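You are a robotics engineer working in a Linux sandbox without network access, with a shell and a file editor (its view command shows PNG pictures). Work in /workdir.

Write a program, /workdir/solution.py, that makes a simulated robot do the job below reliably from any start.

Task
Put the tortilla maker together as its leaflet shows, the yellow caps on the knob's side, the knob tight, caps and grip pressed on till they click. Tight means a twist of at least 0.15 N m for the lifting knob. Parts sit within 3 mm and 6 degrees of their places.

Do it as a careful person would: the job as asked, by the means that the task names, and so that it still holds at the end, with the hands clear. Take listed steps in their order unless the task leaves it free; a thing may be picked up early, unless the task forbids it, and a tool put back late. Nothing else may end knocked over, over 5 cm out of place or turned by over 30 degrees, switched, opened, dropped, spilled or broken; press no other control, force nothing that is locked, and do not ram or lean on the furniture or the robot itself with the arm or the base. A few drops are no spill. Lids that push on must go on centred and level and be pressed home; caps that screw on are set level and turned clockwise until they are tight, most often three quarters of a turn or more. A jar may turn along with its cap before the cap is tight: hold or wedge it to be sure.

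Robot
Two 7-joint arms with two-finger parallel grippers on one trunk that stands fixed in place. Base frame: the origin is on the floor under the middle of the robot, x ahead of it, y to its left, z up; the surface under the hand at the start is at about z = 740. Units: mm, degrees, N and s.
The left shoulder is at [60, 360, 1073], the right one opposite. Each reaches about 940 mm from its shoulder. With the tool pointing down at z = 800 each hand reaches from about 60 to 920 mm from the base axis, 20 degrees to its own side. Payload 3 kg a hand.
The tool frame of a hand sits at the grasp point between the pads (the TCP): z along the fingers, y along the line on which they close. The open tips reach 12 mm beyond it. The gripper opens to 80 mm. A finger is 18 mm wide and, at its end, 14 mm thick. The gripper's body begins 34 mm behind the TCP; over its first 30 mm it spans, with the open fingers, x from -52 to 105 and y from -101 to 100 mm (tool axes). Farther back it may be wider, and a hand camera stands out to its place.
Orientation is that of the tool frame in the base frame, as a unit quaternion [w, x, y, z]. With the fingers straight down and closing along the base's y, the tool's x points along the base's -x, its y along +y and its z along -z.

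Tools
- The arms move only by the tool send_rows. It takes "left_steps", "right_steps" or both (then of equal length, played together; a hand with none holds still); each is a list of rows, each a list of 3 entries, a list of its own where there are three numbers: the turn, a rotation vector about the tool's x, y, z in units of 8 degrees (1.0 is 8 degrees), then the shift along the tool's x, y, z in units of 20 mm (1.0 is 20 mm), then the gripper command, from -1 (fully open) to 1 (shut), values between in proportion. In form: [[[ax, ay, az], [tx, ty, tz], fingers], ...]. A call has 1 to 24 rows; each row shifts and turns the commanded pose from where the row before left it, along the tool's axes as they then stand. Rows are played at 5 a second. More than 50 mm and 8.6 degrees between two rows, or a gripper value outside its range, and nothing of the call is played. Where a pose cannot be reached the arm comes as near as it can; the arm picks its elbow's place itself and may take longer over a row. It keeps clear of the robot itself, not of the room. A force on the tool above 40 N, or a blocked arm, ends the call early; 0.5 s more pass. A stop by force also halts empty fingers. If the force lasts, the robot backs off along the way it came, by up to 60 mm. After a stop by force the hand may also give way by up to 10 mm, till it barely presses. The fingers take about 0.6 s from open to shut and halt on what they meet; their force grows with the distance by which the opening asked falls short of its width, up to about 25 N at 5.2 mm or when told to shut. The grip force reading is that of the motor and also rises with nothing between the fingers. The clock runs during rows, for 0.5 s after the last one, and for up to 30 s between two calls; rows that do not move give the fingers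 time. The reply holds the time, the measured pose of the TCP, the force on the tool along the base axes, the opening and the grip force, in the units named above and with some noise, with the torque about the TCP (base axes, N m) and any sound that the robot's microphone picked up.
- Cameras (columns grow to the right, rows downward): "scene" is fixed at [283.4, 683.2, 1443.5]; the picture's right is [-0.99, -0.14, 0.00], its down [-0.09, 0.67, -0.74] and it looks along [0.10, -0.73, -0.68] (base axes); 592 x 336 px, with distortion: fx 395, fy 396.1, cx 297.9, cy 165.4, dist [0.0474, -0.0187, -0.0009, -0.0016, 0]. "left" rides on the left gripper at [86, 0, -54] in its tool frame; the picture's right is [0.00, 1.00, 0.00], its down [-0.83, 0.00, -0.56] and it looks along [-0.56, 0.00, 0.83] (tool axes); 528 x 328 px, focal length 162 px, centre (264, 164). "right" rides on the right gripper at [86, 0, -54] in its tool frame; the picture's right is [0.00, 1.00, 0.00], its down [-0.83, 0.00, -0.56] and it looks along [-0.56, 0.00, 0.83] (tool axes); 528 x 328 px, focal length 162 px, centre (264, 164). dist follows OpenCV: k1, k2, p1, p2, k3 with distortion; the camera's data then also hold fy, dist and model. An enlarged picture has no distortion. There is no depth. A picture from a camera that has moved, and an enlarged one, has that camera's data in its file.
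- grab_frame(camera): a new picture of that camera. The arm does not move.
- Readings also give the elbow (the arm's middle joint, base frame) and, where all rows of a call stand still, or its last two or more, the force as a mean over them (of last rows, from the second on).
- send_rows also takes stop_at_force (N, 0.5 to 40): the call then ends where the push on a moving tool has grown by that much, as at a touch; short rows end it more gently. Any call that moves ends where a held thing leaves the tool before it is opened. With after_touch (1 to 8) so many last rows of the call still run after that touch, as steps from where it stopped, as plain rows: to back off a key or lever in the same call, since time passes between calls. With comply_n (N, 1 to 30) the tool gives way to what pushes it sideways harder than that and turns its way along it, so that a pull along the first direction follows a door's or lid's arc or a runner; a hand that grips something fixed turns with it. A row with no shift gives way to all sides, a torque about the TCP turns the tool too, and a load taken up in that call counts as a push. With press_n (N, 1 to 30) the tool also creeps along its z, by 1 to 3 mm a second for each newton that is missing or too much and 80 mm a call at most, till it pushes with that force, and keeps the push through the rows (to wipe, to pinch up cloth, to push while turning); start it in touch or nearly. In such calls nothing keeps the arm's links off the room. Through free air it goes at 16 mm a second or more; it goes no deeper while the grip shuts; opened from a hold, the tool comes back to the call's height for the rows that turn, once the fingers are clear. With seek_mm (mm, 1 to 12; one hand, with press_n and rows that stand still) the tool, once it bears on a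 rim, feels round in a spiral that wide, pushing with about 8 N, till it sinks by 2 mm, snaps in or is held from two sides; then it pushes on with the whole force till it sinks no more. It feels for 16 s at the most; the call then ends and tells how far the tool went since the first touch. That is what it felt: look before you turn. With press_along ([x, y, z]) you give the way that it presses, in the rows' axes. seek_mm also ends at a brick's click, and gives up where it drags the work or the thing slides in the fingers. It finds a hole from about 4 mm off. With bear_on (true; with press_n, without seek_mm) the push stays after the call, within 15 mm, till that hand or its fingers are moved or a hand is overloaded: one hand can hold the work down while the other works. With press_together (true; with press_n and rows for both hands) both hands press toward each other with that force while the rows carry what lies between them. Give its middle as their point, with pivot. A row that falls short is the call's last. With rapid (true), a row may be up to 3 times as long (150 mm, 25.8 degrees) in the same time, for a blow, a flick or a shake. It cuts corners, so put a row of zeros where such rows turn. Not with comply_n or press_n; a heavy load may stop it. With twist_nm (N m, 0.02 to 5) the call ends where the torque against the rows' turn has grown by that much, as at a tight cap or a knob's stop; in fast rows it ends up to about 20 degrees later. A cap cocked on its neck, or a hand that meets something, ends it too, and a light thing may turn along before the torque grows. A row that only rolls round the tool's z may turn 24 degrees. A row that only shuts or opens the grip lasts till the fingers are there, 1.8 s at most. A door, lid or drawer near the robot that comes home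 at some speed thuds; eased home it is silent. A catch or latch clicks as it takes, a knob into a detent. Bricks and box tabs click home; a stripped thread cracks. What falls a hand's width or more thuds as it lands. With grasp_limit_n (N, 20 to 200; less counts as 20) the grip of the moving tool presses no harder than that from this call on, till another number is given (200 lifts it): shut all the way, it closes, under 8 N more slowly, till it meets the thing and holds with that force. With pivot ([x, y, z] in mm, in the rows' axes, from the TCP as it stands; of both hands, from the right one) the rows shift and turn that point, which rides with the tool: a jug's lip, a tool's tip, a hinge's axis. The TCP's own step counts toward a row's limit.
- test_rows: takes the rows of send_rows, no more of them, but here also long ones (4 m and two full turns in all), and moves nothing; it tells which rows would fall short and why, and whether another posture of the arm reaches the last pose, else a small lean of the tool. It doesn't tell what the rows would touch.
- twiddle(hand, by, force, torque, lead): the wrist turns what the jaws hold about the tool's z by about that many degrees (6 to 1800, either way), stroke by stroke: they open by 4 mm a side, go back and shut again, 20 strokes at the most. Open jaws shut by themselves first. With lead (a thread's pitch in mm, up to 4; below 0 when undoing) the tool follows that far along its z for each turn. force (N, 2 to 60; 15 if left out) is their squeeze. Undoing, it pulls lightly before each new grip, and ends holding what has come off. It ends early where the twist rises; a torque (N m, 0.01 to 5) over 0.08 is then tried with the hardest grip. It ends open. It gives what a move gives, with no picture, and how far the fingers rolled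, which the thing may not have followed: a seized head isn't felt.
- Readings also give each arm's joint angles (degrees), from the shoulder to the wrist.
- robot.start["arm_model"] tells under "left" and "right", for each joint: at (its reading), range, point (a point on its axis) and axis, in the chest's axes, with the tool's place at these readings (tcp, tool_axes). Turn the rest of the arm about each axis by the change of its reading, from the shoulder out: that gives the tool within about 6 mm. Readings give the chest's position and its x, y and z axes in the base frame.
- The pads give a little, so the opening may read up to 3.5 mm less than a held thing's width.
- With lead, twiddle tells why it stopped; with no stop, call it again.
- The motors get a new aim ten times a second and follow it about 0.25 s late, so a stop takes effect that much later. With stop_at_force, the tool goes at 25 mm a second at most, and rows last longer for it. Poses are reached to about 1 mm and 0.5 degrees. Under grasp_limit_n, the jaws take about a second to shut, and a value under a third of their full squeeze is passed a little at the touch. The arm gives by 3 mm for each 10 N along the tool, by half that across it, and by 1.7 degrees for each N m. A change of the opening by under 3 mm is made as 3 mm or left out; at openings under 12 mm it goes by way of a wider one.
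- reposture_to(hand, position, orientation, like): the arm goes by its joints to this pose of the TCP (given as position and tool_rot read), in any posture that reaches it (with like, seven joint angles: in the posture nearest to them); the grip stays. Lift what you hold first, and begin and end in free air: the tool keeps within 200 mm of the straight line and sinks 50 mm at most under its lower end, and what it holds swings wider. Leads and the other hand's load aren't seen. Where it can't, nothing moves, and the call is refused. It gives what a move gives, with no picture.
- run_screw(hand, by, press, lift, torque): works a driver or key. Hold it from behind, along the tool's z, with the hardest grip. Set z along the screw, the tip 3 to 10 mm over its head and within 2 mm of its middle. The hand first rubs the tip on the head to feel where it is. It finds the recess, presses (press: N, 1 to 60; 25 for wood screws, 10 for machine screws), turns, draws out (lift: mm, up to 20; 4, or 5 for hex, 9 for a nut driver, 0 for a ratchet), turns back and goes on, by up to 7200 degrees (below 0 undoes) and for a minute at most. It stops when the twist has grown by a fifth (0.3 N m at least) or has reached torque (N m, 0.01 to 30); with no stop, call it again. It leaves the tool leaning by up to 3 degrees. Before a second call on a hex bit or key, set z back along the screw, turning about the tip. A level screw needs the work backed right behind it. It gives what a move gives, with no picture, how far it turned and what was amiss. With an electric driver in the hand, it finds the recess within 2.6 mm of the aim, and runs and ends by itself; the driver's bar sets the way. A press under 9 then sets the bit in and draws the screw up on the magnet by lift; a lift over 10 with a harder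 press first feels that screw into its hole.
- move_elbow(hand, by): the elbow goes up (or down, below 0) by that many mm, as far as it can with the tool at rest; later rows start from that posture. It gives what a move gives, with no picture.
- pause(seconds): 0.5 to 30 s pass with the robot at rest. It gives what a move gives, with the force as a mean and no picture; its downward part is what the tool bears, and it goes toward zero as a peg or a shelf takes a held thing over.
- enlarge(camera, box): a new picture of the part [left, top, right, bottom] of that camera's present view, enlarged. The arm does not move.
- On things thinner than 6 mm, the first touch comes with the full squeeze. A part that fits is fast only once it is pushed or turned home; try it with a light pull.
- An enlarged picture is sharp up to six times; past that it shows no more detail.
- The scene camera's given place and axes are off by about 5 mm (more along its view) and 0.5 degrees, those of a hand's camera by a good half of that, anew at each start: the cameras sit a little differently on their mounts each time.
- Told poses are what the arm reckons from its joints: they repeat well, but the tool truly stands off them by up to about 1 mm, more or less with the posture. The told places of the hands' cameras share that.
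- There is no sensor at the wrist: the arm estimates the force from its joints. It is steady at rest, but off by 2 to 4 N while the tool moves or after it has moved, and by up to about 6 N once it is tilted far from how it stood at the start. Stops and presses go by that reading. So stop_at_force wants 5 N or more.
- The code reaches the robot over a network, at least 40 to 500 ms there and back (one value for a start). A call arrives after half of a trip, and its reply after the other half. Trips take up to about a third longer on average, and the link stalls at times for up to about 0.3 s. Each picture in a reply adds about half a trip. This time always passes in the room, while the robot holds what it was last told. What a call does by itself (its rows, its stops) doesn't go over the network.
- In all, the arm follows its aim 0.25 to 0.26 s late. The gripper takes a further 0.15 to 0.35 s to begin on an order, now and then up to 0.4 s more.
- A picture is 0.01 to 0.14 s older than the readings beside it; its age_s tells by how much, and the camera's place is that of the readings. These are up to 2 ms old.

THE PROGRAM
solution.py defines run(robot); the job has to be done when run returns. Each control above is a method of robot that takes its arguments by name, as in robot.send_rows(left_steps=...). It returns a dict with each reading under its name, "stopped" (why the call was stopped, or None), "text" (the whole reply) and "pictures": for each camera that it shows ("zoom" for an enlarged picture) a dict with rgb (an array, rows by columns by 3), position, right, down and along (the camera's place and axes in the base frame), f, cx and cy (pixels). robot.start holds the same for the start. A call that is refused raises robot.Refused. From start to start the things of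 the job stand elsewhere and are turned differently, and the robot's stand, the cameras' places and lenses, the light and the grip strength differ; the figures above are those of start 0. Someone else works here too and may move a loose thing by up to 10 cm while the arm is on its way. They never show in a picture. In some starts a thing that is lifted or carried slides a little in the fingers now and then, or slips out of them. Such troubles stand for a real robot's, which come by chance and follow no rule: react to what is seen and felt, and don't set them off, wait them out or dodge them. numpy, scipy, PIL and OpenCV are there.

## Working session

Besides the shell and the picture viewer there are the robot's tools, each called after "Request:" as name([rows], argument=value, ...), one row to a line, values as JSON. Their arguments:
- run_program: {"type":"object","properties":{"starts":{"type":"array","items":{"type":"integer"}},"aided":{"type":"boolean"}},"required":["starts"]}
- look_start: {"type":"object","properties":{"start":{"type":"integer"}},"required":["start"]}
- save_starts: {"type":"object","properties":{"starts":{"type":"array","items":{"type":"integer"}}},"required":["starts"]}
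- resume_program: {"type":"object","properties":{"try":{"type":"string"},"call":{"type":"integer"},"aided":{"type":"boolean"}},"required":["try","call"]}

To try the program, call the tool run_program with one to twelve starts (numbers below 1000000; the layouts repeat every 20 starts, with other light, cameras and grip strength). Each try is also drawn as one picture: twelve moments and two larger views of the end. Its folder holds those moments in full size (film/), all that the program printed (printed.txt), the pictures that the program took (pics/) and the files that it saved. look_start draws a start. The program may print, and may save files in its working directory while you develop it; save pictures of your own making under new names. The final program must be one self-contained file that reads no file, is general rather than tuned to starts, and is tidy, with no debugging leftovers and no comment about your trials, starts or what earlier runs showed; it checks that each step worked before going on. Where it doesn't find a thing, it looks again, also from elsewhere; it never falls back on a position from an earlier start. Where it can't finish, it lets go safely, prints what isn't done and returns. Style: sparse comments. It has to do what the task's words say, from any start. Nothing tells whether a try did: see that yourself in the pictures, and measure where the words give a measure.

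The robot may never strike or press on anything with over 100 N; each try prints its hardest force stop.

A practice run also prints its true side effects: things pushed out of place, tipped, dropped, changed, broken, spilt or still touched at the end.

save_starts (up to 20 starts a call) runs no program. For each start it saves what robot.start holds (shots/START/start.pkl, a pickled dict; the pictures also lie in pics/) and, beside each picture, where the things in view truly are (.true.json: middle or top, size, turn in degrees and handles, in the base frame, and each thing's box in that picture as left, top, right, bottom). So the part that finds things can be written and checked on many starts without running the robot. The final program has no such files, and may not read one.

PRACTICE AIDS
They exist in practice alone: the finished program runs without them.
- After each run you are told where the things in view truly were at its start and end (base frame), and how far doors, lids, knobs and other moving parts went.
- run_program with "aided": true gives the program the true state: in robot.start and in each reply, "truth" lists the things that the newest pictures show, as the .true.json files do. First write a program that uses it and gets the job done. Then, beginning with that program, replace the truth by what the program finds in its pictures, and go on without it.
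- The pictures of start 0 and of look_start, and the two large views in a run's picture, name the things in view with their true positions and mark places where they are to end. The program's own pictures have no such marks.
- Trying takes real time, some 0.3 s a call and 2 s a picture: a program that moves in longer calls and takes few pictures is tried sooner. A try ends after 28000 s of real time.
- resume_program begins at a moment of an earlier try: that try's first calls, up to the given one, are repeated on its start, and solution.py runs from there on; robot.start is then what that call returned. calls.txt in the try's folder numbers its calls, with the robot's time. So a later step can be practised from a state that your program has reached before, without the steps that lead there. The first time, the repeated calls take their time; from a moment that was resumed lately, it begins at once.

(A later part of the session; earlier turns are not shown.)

```bash
cd /workdir && ls -la . src dev runs && wc -l src/*.py
```

```text
.:
total 76
drwxr-xr-x  9 agent agent  4096 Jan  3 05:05 .
drwxr-xr-x 22 root  root   4096 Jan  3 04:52 ..
drwxr-xr-x  2 agent agent  4096 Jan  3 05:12 dev
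drwxr-xr-x  2 agent agent  4096 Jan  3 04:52 pics
drwxr-xr-x 11 agent agent  4096 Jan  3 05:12 runs
drwxr-xr-x 22 agent agent  4096 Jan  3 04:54 shots
-rw-r--r--  1 agent agent 35862 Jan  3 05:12 solution.py
drwxr-xr-x  2 agent agent  4096 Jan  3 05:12 src
drwxr-xr-x  3 agent agent  4096 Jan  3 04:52 start0
drwxr-xr-x  2 agent agent  4096 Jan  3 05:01 view

dev:
total 80
drwxr-xr-x 2 agent agent 4096 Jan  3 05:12 .
drwxr-xr-x 9 agent agent 4096 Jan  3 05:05 ..
-rw-r--r-- 1 agent agent 3192 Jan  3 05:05 cal.pkl
-rw-r--r-- 1 agent agent 3079 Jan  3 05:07 cal2.pkl
-rw-r--r-- 1 agent agent 1046 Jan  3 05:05 common.py
-rw-r--r-- 1 agent agent  887 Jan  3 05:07 dims.py
-rw-r--r-- 1 agent agent  778 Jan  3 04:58 layouts.py
-rw-r--r-- 1 agent agent 2494 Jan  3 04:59 lib0.py
-rw-r--r-- 1 agent agent  651 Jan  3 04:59 mont.py
-rw-r--r-- 1 agent agent  856 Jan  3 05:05 t1.py
-rw-r--r-- 1 agent agent  883 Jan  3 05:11 t10.py
-rw-r--r-- 1 agent agent 1753 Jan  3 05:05 t2.py
-rw-r--r-- 1 agent agent 2245 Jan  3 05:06 t3.py
-rw-r--r-- 1 agent agent 1477 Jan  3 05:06 t4.py
-rw-r--r-- 1 agent agent 3114 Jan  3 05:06 t5.py
-rw-r--r-- 1 agent agent 2970 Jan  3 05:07 t6.py
-rw-r--r-- 1 agent agent 1337 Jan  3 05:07 t7.py
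-rw-r--r-- 1 agent agent  570 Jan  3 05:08 t8.py
-rw-r--r-- 1 agent agent  549 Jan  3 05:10 t9.py
-rw-r--r-- 1 agent agent  767 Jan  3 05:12 x_survey.py

runs:
total 44
drwxr-xr-x 11 agent agent 4096 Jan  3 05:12 .
drwxr-xr-x  9 agent agent 4096 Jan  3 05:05 ..
drwxr-xr-x  3 agent agent 4096 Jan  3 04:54 002_start1
drwxr-xr-x  4 agent agent 4096 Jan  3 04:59 003_start0
drwxr-xr-x  4 agent agent 4096 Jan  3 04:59 004_start0
drwxr-xr-x  4 agent agent 4096 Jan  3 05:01 005_start0
drwxr-xr-x  4 agent agent 4096 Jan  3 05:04 006_start0
drwxr-xr-x  4 agent agent 4096 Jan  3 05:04 006_start13
drwxr-xr-x  4 agent agent 4096 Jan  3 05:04 006_start4
drwxr-xr-x  4 agent agent 4096 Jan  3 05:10 007_start0
drwxr-xr-x  4 agent agent 4096 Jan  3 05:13 008_start0

src:
total 56
drwxr-xr-x 2 agent agent  4096 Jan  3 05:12 .
drwxr-xr-x 9 agent agent  4096 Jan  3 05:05 ..
-rw-r--r-- 1 agent agent  2193 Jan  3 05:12 a_geom.py
-rw-r--r-- 1 agent agent  5266 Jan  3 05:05 b_shape.py
-rw-r--r-- 1 agent agent  5302 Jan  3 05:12 c_parts.py
-rw-r--r-- 1 agent agent  7572 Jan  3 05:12 d_vision.py
-rw-r--r-- 1 agent agent  4159 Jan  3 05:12 e_kin.py
-rw-r--r-- 1 agent agent 10603 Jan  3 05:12 f_arm.py
   95 src/a_geom.py
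  109 src/b_shape.py
  121 src/c_parts.py
  156 src/d_vision.py
   86 src/e_kin.py
  231 src/f_arm.py
  798 total
```

```bash
cd /workdir && cat src/a_geom.py src/b_shape.py src/c_parts.py
```

```text
"""Assembles the tortilla maker with two arms, guided by the hand cameras and by touch."""
import functools
import itertools

import cv2
import numpy as np
from scipy.spatial.transform import Rotation

TABLE = 740.0
X, Y, Z = np.eye(3)
HANDS = ("left", "right")
SIDE = {"left": 1, "right": -1}
OTHER = {"left": "right", "right": "left"}


class Failed(Exception):
    """A step did not work."""


# ---------------------------------------------------------------- poses

def shift(*p):
    T = np.eye(4)
    T[:3, 3] = p[0] if len(p) == 1 else p
    return T


def turn(axis, degrees):
    T = np.eye(4)
    T[:3, :3] = cv2.Rodrigues(np.radians(degrees) * np.asarray(axis, float))[0]
    return T


def frame(origin, axes):
    T = shift(origin)
    T[:3, :3] = Rotation.from_matrix(np.transpose(axes)).as_matrix()
    return T


def motion(v):
    """Pose from three shifts (mm) and a rotation vector (degrees)."""
    T = turn(v[3:6], 1.0)
    T[:3, 3] = v[:3]
    return T


def inv(T):
    out = np.eye(4)
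    out[:3, :3] = T[:3, :3].T
    out[:3, 3] = -T[:3, 3] @ T[:3, :3]
    return out


def apply(T, points):
    return np.asarray(points, float) @ T[:3, :3].T + T[:3, 3]


def unit(v):
    return v / np.maximum(np.linalg.norm(v, axis=-1, keepdims=True), 1e-9)


def rotvec(T):
    return Rotation.from_matrix(T[:3, :3]).as_rotvec(degrees=True)


def angle(A, B):
    return float(np.degrees(np.arccos(np.clip((np.sum(A[:3, :3] * B[:3, :3]) - 1) / 2, -1, 1))))


def distance(A, B):
    return float(np.linalg.norm(A[:3, 3] - B[:3, 3]))


def heading(v):
    return float(np.degrees(np.arctan2(v[1], v[0])))


def lean(a, b):
    return float(np.degrees(np.arccos(np.clip(unit(a) @ unit(b), -1, 1))))


def pinch(point, yaw=0.0, pitch=0.0, depth=0.0):
    """A tool pose with the point this deep between the fingers. The camera faces yaw; pitch raises it."""
    return shift(point) @ turn(Z, yaw) @ turn(Y, 180 + pitch) @ shift(0, 0, -depth)


def raised(T, height):
    return shift(0, 0, height) @ T


def between(A, B, count):
    twist, way = rotvec(inv(A) @ B), B[:3, 3] - A[:3, 3]
    return [shift(way * k / count) @ A @ turn(twist, k / count) for k in range(1, count + 1)]


# ---------------------------------------------------------------- shapes

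class Shape:
    """A rigid body as convex solids plus the edges that a camera can see on it."""

    def __init__(self, step=3.0):
        self.step = step
        self.edges = np.zeros((0, 15))  # point, tangent, two face normals, radius, dark side, weight
        self.solids = []
        self.skin = np.zeros((0, 3))

    def add(self, points, tangents, n1, n2, radius=0.0, dark=0, weight=1.0):
        cols = [np.broadcast_to(a, points.shape) for a in (points, tangents, n1, n2, (radius, dark, weight))]
        self.edges = np.vstack([self.edges, np.hstack(cols)])
        return self

    def line(self, a, b, n1, n2, radius=0.0, dark=0, weight=1.0):
        a, b = np.array(a, float), np.array(b, float)
        count = max(1, round(np.linalg.norm(b - a) / self.step) - 1)
        points = a + np.outer((np.arange(count) + 1) / (count + 1), b - a)
        return self.add(points, unit(b - a), n1, n2, radius, dark, weight)

    def block(self, lo, hi, spacing=9.0):
        lo, hi = np.minimum(lo, hi), np.maximum(lo, hi)
        self.solids.append(np.c_[np.vstack([np.eye(3), -np.eye(3)]), np.r_[-hi, lo]])
        axes = [np.linspace(a, b, int(np.ceil((b - a) / spacing)) + 1) for a, b in zip(lo, hi)]
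        grid = np.stack(np.meshgrid(*axes), -1).reshape(-1, 3)
        self.skin = np.vstack([self.skin, grid[((grid == lo) | (grid == hi)).any(1)]])
        return self

    def box(self, lo, hi, radius=0.0, skip=()):
        """A block with its edges, but for those of the faces whose normals are in skip."""
        middle, half = np.add(lo, hi) / 2, np.subtract(hi, lo) / 2
        for k, s, t in itertools.product(range(3), (-1, 1), (-1, 1)):
            along, n1, n2 = np.eye(3)[k], s * np.eye(3)[k - 1], t * np.eye(3)[k - 2]
            if not any(max(n1 @ n, n2 @ n) > 0.5 for n in skip):
                c = middle + (n1 + n2) * (half - radius)
                self.line(c - along * half, c + along * half, n1, n2, radius)
        return self.block(lo, hi)

    def recess(self, x0, y0, x1, y1, z, weight=1.0):
        corners = np.array([(x0, y0, z), (x1, y0, z), (x1, y1, z), (x0, y1, z)], float)
        for a, b in zip(corners, np.roll(corners, -1, 0)):
            self.line(a, b, Z, Z, dark=1, weight=weight)
        return self

    def circle(self, centre, normal, radius, hole=False, weight=1.0):
        count = max(16, round(2 * np.pi * radius / self.step))
        a = (np.arange(count) + 0.5) * 2 * np.pi / count
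        u = np.roll(normal, 1)
        out = np.outer(np.cos(a), u) + np.outer(np.sin(a), np.cross(normal, u))
        return self.add(np.array(centre) + radius * out, np.cross(normal, out), normal,
                        normal if hole else out, dark=int(hole), weight=weight)

    def rod(self, foot, axis, length, radius, rims=(True, True)):
        foot = np.array(foot, float)
        ends = (foot, foot + axis * length)
        self.line(*ends, 0 * X, 0 * X, radius).line(*ends[::-1], 0 * X, 0 * X, radius)
        for end, sign, shown in zip(ends, (-1, 1), rims):
            if shown:
                self.circle(end, sign * axis, radius)
        a = np.arange(12) * np.pi / 6
        u = np.roll(axis, 1)
        out = np.outer(np.cos(a), u) + np.outer(np.sin(a), np.cross(axis, u))
        self.solids.append(np.c_[np.vstack([out, axis, -axis]),
                                 np.r_[-out @ foot - 0.97 * radius, -axis @ ends[1], axis @ foot]])
        rings = [foot + axis * s + radius * out for s in np.linspace(0, length, int(length / 9) + 2)]
        self.skin = np.vstack([self.skin] + rings)
        return self

    def placed(self, T):
        back = inv(T)
        return [planes @ back for planes in self.solids]

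    def seen_from(self, eye):
        """Rows of the edges that face the eye, and their points on the outline."""
        point, tangent, n1, n2 = (self.edges[:, k:k + 3] for k in (0, 3, 6, 9))
        view = unit(eye - point)
        f1, f2 = np.sum(n1 * view, 1), np.sum(n2 * view, 1)
        curved = ~n1.any(1)
        across = unit(np.cross(tangent, view))
        across *= np.where(curved | (np.sum(across * (n1 + n2), 1) > 0), 1, -1)[:, None]
        out = np.where((np.minimum(f1, f2) > 0.02)[:, None], unit(n1 + n2), across)
        point = point + out * self.edges[:, 12:13]
        rows = np.flatnonzero((curved | (np.maximum(f1, f2) > 0.12)) & (np.abs(np.sum(tangent * view, 1)) < 0.97))
        rows = rows[~hidden(point[rows], eye, self.solids, -0.5)]
        return rows, point[rows]


def hidden(points, eye, solids, margin=0.0):
    """Which points have one of the solids between them and the eye."""
    out = np.zeros(len(points), bool)
    for planes in solids:
        a = points @ planes[:, :3].T + planes[:, 3] - margin
        b = planes[:, :3] @ eye + planes[:, 3] - margin
        t = a / np.where(a == b, 1e-9, a - b)
        enter = np.where(a > 0, np.where(b > 0, 2, t), 0).max(1)
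        leave = np.where((a <= 0) & (b > 0), t, 1).min(1)
        out |= enter < leave
    return out


def clearances(points, solids):
    out = np.full(len(points), 1e3)
    for planes in solids:
        out = np.minimum(out, (planes[:, :3] @ points.T + planes[:, 3:]).max(0))
    return out


# ---------------------------------------------------------------- the parts
# The base's frame: x toward the notch and the knob, y toward the short posts, z up from the table.

def cross_hole(shape, half, y, z):
    for s in (-1, 1):
        shape.circle((s * half, y, z), s * X, 4.5, hole=True, weight=1.5)
    return shape


def base_shape():
    shape = Shape(3).box((-85, -125, 0), (85, 125, 24), skip=(Z, -Z))
    shape.solids = []
    shape.block((-85, -125, 0), (85, 125, 20))
    for s in (-1, 1):
        shape.block((-85, s * 71, 0), (85, s * 125, 24)).block((71, s * 16, 0), (85, s * 71, 24))
        shape.line((-85, s * 125, 24), (85, s * 125, 24), Z, s * Y).line((85, s * 16, 24), (85, s * 125, 24), Z, X)
        for t in (-1, 1):
            shape.recess(s * 26 - 7.2, t * 103 - 11.2, s * 26 + 7.2, t * 103 + 11.2, 24, weight=2)
    shape.block((-85, -71, 0), (-71, 71, 24)).line((-85, -125, 24), (-85, 125, 24), Z, -X)
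    pocket = [(85, 16), (71, 16), (71, 71), (-71, 71), (-71, -71), (71, -71), (71, -16), (85, -16)]
    for a, b in zip(pocket, pocket[1:]):
        shape.line((*a, 24), (*b, 24), Z, Z, dark=1, weight=0.4)
    return shape.line((85, -16, 20), (85, 16, 20), Z, X, weight=0.4)


def liner_shape():
    return (Shape(3).box((-70, -70, 0), (70, 70, 4), 0.3, skip=(-Z,))
            .box((70, -15, 0), (98, 15, 4), 0.3, skip=(-Z, -X)).box((91, -14.7, 4), (98, 14.7, 22), 0.6, skip=(-Z,)))


def post_shape(height):
    shape = Shape(2).box((-10, -15, 16), (10, 15, height), 0.8).box((-7, -11, 0), (7, 11, 16), 0.3, skip=(Z,))
    return cross_hole(shape, 10, 0, height - 17)


def plate_shape():
    shape = Shape(3).box((-80, -87, 0), (80, 86, 20), 0.8, skip=(-Z,)).box((-14.8, -81, 20), (14.8, 118, 45), 0.8)
    return cross_hole(shape, 14.8, 103, 33).rod((55, -51, 20), Z, 11, 2.5, (False, True))


def lever_shape():
    shape = Shape(3).box((-15, -118, 0), (15, 125, 22), 0.8).rod((0, 125, 11), Y, 24, 7, (False, True))
    return cross_hole(shape, 15, -103, 11)


def holder_shape():
    shape = Shape(4).box((-95, -22, 0), (95, 22, 21), skip=(-Z,))
    for x in (-72, -24, 24, 72):
        shape.recess(x - 8, -12, x + 8, 12, 21)
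    return shape


def rest_shape():
    shape = Shape(4).box((-100, -60, 0), (100, 60, 6), skip=(-Z,))
    rails = [(-12, 12, 39, 12, 11)] + [r for y in (-43, -3) for r in ((48, 56, y, 9.5, 10), (-62, -20, y, 4.5, 15))]
    for (x0, x1, y, inner, top), s in itertools.product(rails, (-1, 1)):
        shape.block((x0, y + s * inner, 6), (x1, y + s * (inner + 3), top))
    return shape


@functools.cache
def hand_shape(opening):
    shape = Shape()
    for s, (half, thick, z0, z1) in itertools.product((-1, 1), ((9, 14.4, -5, 11.3), (10, 22, -18, -5), (10.5, 27, -34, -18))):
        shape.block((-half, s * opening / 2, z0), (half, s * (opening / 2 + thick), z1), 4)
    for lo, hi in (((-20, -101, -60), (20, 101, -34)), ((-30, -103, -140), (30, 103, -60)),
                   ((-52, -19, -87), (-20, 19, -47)), ((68, -16, -87), (107, 16, -47)), ((30, -8, -100), (68, 8, -66))):
        shape.block(lo, hi)
    return shape


HAND_BALLS = [(0, y, z) for y in (-70, 0, 70) for z in (-65, -110)] + [(80, 0, -70)]


def pad_shape(opening):
    """The borders of the dark finger pads, as the hand's own camera sees them."""
    shape, g = Shape(0.8), opening / 2
    for s in (-1, 1):
        for a, b in (((8.79, 9.36, -4), (8.79, 9.36, 9)), ((8.8, 8.1, 10.55), (8.8, 1.8, 10.55)),
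                     ((-8.8, 1.5, -4.56), (-8.8, 7.8, -4.56)), ((-7, 7.975, -5), (7, 7.975, -5))):
            shape.line((a[0], s * (g + a[1]), a[2]), (b[0], s * (g + b[1]), b[2]), X, X, dark=-s)
    return shape


SHAPES = {
    "base": base_shape(), "liner": liner_shape(), "short post": post_shape(66), "tall post": post_shape(90),
    "plate": plate_shape(), "lever": lever_shape(), "holder": holder_shape(), "rest": rest_shape(),
    "pin": Shape(1.5).rod((1, 0, 0), X, 17, 9).rod((18, 0, 0), X, 72.3, 4, (False, True)).rod((90.3, 0, 0), X, 11, 2.8, (False, True)),
    "cap": Shape(1.2).rod((0, 0, 0), X, 17.4, 8.95).circle((0, 0, 0), -X, 3.85, hole=True, weight=0.5),
    "grip": Shape(2).rod((0, 0, 0), X, 54, 13).circle((0, 0, 0), -X, 8.1, hole=True).circle((60, 0, 0), X, 8.7),
    "knob": Shape(1.5).rod((0, 0, 0), Z, 10, 9.9, (True, False)).rod((0, 0, 14), Z, 10, 14).circle((0, 0, 28), Z, 9, weight=0.3),
}


class Thing:
    def __init__(self, kind, pose, shape=None):
        self.kind = kind
        self.pose = pose
        self.shape = shape or SHAPES[kind]
        self.seat = None  # its pose on the base, once it is put in

    @property
    def middle(self):
        return apply(self.pose, (self.shape.skin.min(0) + self.shape.skin.max(0)) / 2)

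    @property
    def points(self):
        return apply(self.pose, self.shape.skin)

    @property
    def solids(self):
        return self.shape.placed(self.pose)

    def clearance(self, points, radii=0.0, cap=40.0):
        local = apply(inv(self.pose), points)
        radii = np.broadcast_to(radii, len(local))
        outside = np.maximum(self.shape.skin.min(0) - local, local - self.shape.skin.max(0)).max(1)
        near = outside - radii < cap
        return float((clearances(local[near], self.shape.solids) - radii[near]).min(initial=cap)) if near.any() else cap
```

```bash
cd /workdir && cat src/d_vision.py src/e_kin.py
```

```text
# ---------------------------------------------------------------- pictures and edge fits

def told_pose(picture):
    return frame(picture["position"], [picture["right"], picture["down"], picture["along"]])


def contrast(slope, dark_side):
    light = slope.mean(-1)
    strength = np.sqrt(light ** 2 + 2 * ((slope - light[..., None]) ** 2).sum(-1))
    return np.where(dark_side * light < 0, 0.25 * strength, strength)


class View:
    def __init__(self, picture, pose, screens=()):
        self.pose = pose
        self.screens = list(screens)
        self.f = picture["f"]
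        self.centre = np.array([picture["cx"], picture["cy"]]) - 0.5
        self.rgb = np.asarray(picture["rgb"])
        self.smooth = cv2.GaussianBlur(self.rgb.astype(np.float32), (0, 0), 0.7)

    def project(self, points):
        p = apply(inv(self.pose), points)
        return p[..., :2] / np.maximum(p[..., 2:], 1) * self.f + self.centre

    def inside(self, uv, margin=2):
        return ((uv >= margin) & (uv <= np.array(self.rgb.shape[1::-1]) - 1 - margin)).all(-1)

    def outline(self, shape, T, screens=()):
        """Rows and body-frame points of the shape's edges that show in this picture."""
        eye = self.pose[:3, 3]
        rows, points = shape.seen_from(apply(inv(T), eye))
        world = apply(T, points)
        keep = self.inside(self.project(world), 4)
        keep[keep] = ~hidden(world[keep], eye, self.screens + list(screens))
        return rows[keep], points[keep]

    def trace(self, shape, T, reach, screens=()):
        """Finds, across each visible edge and up to reach mm from it, the nearest strong step."""
        rows, points = self.outline(shape, T, screens)
        if not len(rows):
            return None
        edges = shape.edges[rows]
        world = apply(T, points)
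        uv = self.project(world)
        run = self.project(apply(T, points + 0.1 * edges[:, 3:6])) - uv
        normal = unit(run)[:, ::-1] * (-1, 1)
        size = apply(inv(self.pose), world)[:, 2] / self.f
        width = np.maximum(reach / size, 1.5)
        pitch = max(0.5, np.median(width) / 24)
        steps = np.arange(-int(width.max() / pitch) - 4, int(width.max() / pitch) + 5) * pitch
        spread = np.linspace(-10, 10, 5) * np.clip(size, 0.6, 2)[:, None]
        grid = uv[:, None, None] + spread[:, :, None, None] * run[:, None, None] + steps[:, None] * normal[:, None, None]
        strips = cv2.remap(self.smooth, grid.reshape(len(rows), -1, 2).astype(np.float32), None, cv2.INTER_LINEAR,
                           borderMode=cv2.BORDER_REPLICATE).reshape(len(rows), 5, -1, 3).mean(1)
        strips /= strips.mean(1, keepdims=True) + 25
        k = max(1, round(1 / pitch))
        slope, steps = strips[:, 2 * k:] - strips[:, :-2 * k], steps[k:-k]
        strength = contrast(slope, edges[:, 13:14])
        left, mid, right = strength[:, :-2], strength[:, 1:-1], strength[:, 2:]
        worth = np.sqrt(mid) * (mid >= left) * (mid > right) * np.exp(-(steps[1:-1] / width[:, None]) ** 2)
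        pick = np.arange(len(rows)), worth.argmax(1)
        left, mid, right = left[pick], mid[pick], right[pick]
        offset = steps[1:-1][pick[1]] + pitch * np.clip((right - left) / (4 * mid - 2 * left - 2 * right + 1e-9), -1, 1)
        sure = np.clip((mid - 0.025) / 0.075, 0, 1) * (worth.max(1) > 0.03)
        return {"view": self, "rows": rows, "points": points, "normal": normal, "size": size, "sure": sure,
                "weight": edges[:, 14], "found": uv + offset[:, None] * normal, "offset": offset, "width": width}


def sweep(views, shape, T, moves, blur, screens=()):
    """How well the edges of the shape at T fall on the pictures' edges after each of the moves."""
    total, count = np.zeros(len(moves)), 1e-9
    for view in views:
        rows, points = view.outline(shape, T, screens)
        if len(rows) < 6:
            continue
        thin = slice(None, None, len(rows) // 150 + 1)
        edges, world = shape.edges[rows][thin], apply(T, points[thin])
        sigma = blur * view.f / np.linalg.norm(world.mean(0) - view.pose[:3, 3])
        image = cv2.GaussianBlur(np.log(view.smooth + 25), (0, 0), max(sigma, 0.5))
        ends = np.stack([world, world + edges[:, 3:6] @ T[:3, :3].T])
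        uv, ahead = view.project(np.einsum("mij,knj->kmni", moves[:, :3, :3], ends) + moves[:, None, :3, 3])
        across = unit(ahead - uv)[..., ::-1] * (-1, 1) * max(sigma, 1)
        a, b = (cv2.remap(image, (uv + s * across).astype(np.float32), None, cv2.INTER_LINEAR,
                          borderMode=cv2.BORDER_REPLICATE) for s in (1, -1))
        strength = contrast(a - b, edges[:, 13]) * view.inside(uv)
        total += strength / (strength + 0.15) @ edges[:, 14]
        count += edges[:, 14].sum()
    return total / count


def moves_about(axes, *ranges):
    """All combinations of shifts along and turns about the axes."""
    v = np.stack(np.meshgrid(*ranges), -1).reshape(-1, 6)
    moves = np.tile(np.eye(4), (len(v), 1, 1))
    moves[:, :3, :3], moves[:, :3, 3] = Rotation.from_rotvec(v[:, 3:], degrees=True).as_matrix(), v[:, :3]
    return axes @ moves @ inv(axes)


def span(limit, step):
    return np.arange(-limit, limit + step / 2, step)


def misses(traces, T):
    """Distances, in pixels, from the shape's edges to the steps that were found."""
    return np.concatenate([np.sum((t["view"].project(apply(T, t["points"])) - t["found"]) * t["normal"], 1)
                           for t in traces])


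def gather(traces, key):
    return np.concatenate([t[key] for t in traces])


def robust_step(residual, x, sigma, traces, rounds=4):
    """Gauss-Newton step with outliers faded out and a prior of spread sigma about zero."""
    r0 = residual(x)
    free = np.flatnonzero(sigma)
    J = np.stack([(residual(x + 1e-3 * np.eye(len(x))[k]) - r0) / 1e-3 for k in free], 1)
    trust = gather(traces, "sure") * gather(traces, "weight")
    width = gather(traces, "width")
    prior = np.diag(1 / sigma[free] ** 2)
    dx = np.zeros(len(free))
    for scale in np.linspace(0.7, 0.3, rounds):
        w = trust / (1 + ((r0 + J @ dx) / (scale * width)) ** 2) ** 2 / np.maximum(1, width / 3) ** 2
        dx = -np.linalg.solve(J.T @ (J * w[:, None]) + prior, J.T @ (w * r0) + prior @ x[free])
    x = x.copy()
    x[free] += dx
    return x


def trace_all(views, shape, T, reach, screens=()):
    return [t for t in (v.trace(shape, T, reach, screens) for v in views) if t]


def support(views, shape, T, screens=(), tolerance=0.6):
    """The share of the shape's visible edges that the pictures bear out."""
    traces = trace_all(views, shape, T, 1.5 * tolerance, screens)
    if not traces or len(gather(traces, "rows")) < 8:
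        return 0.0
    close = np.abs(gather(traces, "offset")) < np.maximum(tolerance / gather(traces, "size"), 1.0)
    return float(np.average(close * gather(traces, "sure"), weights=gather(traces, "weight")))


def fit(views, shape, T, sigma, reaches=(4, 2, 1, 0.5), screens=(), axes=None):
    """Moves the shape onto its edges. sigma is its freedom along and about the axes (default: the base's)."""
    axes = shift(apply(T, shape.skin.mean(0))) if axes is None else axes
    rest = inv(axes) @ T
    x = np.zeros(6)
    for reach in reaches:
        traces = trace_all(views, shape, axes @ motion(x) @ rest, reach, screens)
        if traces:
            x = robust_step(lambda v: misses(traces, axes @ motion(v) @ rest), x, np.array(sigma, float), traces)
    T = axes @ motion(x) @ rest
    return T, support(views, shape, T, screens, max(0.6, 0.6 * reaches[-1]))


# ---------------------------------------------------------------- kinematics

def spin(v, axis, a):
    c, s = np.cos(a)[..., None], np.sin(a)[..., None]
    return v * c + np.cross(axis, v) * s + axis * (v @ axis)[..., None] * (1 - c)


def spin_angle(axis, u, v):
    return np.arctan2(np.cross(u, v) @ axis, np.sum(u * v, -1) - (u @ axis) * (v @ axis))


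def two_spins(first, second, u, v, branch):
    """Angles about two crossing axes, taken in this order, that bring u to v."""
    k = first @ second
    a, b = (u @ first - k * (v @ second)) / (1 - k * k), (v @ second - k * (u @ first)) / (1 - k * k)
    rest = (np.sum(u * u, -1) - a * a - b * b - 2 * a * b * k) / (1 - k * k)
    c = branch * np.sqrt(np.where(rest < 0, np.nan, rest))
    mid = a[..., None] * first + b[..., None] * second + c[..., None] * np.cross(first, second)
    return spin_angle(first, u, mid), spin_angle(second, mid, v)


class Chain:
    """Forward and inverse kinematics of one arm."""

    def __init__(self, model, chest):
        self.zero = np.array(model["at"])
        self.low, self.high = np.array(model["range"]).T
        self.points = apply(chest, model["point"])
        self.axes = unit(np.array(model["axis"]) @ chest[:3, :3].T)
        self.tool = chest @ frame(model["tcp"], model["tool_axes"])
        self.shoulder = self.points[0]

    def forward(self, q):
        """The tool's pose, the elbow and the wrist."""
        T, joints = np.eye(4), []
        for point, axis, a in zip(self.points, self.axes, q - self.zero):
            joints.append(apply(T, point))
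            step = turn(axis, a)
            step[:3, 3] = point - step[:3, :3] @ point
            T = T @ step
        return T @ self.tool, joints[3], joints[4]

    def postures(self, T, rolls):
        """Joint angles that reach T with the last joint at each of the rolls, and how awkward each is."""
        P, A = self.points, self.axes
        S, W = self.shoulder, P[4]
        if np.linalg.norm(T[:3, 3] - 207 * T[:3, 2] - S) > 810:
            return np.zeros((0, 7)), np.zeros(0)
        G = T @ inv(self.tool)
        t7, b1, b2 = (g.ravel() for g in np.meshgrid(np.radians(rolls - self.zero[6]), (1, -1), (1, -1)))
        seen = spin(apply(inv(G), S) - P[6], A[6], t7) + P[6] - W
        u, v = W - P[3], S - P[3]
        cosine = (u @ u + v @ v - np.sum(seen ** 2, 1)) / (2 * np.linalg.norm(u) * np.linalg.norm(v))
        folded = spin_angle(A[3], u, v)
        t4 = folded - np.sign(folded) * np.arccos(np.where(np.abs(cosine) > 1, np.nan, cosine))
        t6, t5 = two_spins(A[5], A[4], seen, spin(v, A[3], -t4) - u, b1)
        keep = np.isfinite(t5)
        t4, t5, t6, t7, b2 = (a[keep] for a in (t4, t5, t6, t7, b2))
        upper = np.array([A[2], A[3], -v])[:, None]
        for axis, t in zip(A[3:], (t4, t5, t6, t7)):
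            upper = spin(upper, axis, -t)
        upper = upper @ G[:3, :3].T
        t2, t1 = two_spins(A[1], A[0], A[2], upper[0], b2)
        t3 = spin_angle(A[2], A[3], spin(spin(upper[1], A[0], -t1), A[1], -t2))
        q = np.degrees(np.stack([t1, t2, t3, t4, t5, t6, t7], 1)) + self.zero
        q[:, :6] = (q[:, :6] + 180) % 360 - 180
        spare = np.minimum(q - self.low, self.high - q)
        spare[:, 3] = np.minimum(2 * spare[:, 3], q[:, 3] - 28)
        rise = upper[2][:, 2]
        cost = (np.sum(np.clip(1 - spare / 25, 0, None) ** 2, 1) * 4 + (q[:, 2] / 70) ** 2 + (q[:, 4] / 90) ** 2
                + 3 * upper[1][:, 2] ** 2)
        good = (spare.min(1) > 6) & (rise > 40) & (np.abs(q[:, [2, 4]]).max(1) < 105) & (np.abs(upper[1][:, 2]) < 0.75)
        return q[good], cost[good]

    def solve(self, T, near=None, passes=2):
        """The easiest posture for T, or the one closest to near, and how awkward it is."""
        rolls, best = np.arange(self.low[6], self.high[6], 2.0), (None, np.inf)
        for _ in range(passes):
            q, cost = self.postures(T, rolls)
            if not len(q):
                break
            k = np.argmin(cost if near is None else cost + np.sum(((q - near) / 30) ** 2, 1))
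            best, rolls = (q[k], cost[k]), q[k, 6] + np.linspace(-2, 2, 81)
        return best
```

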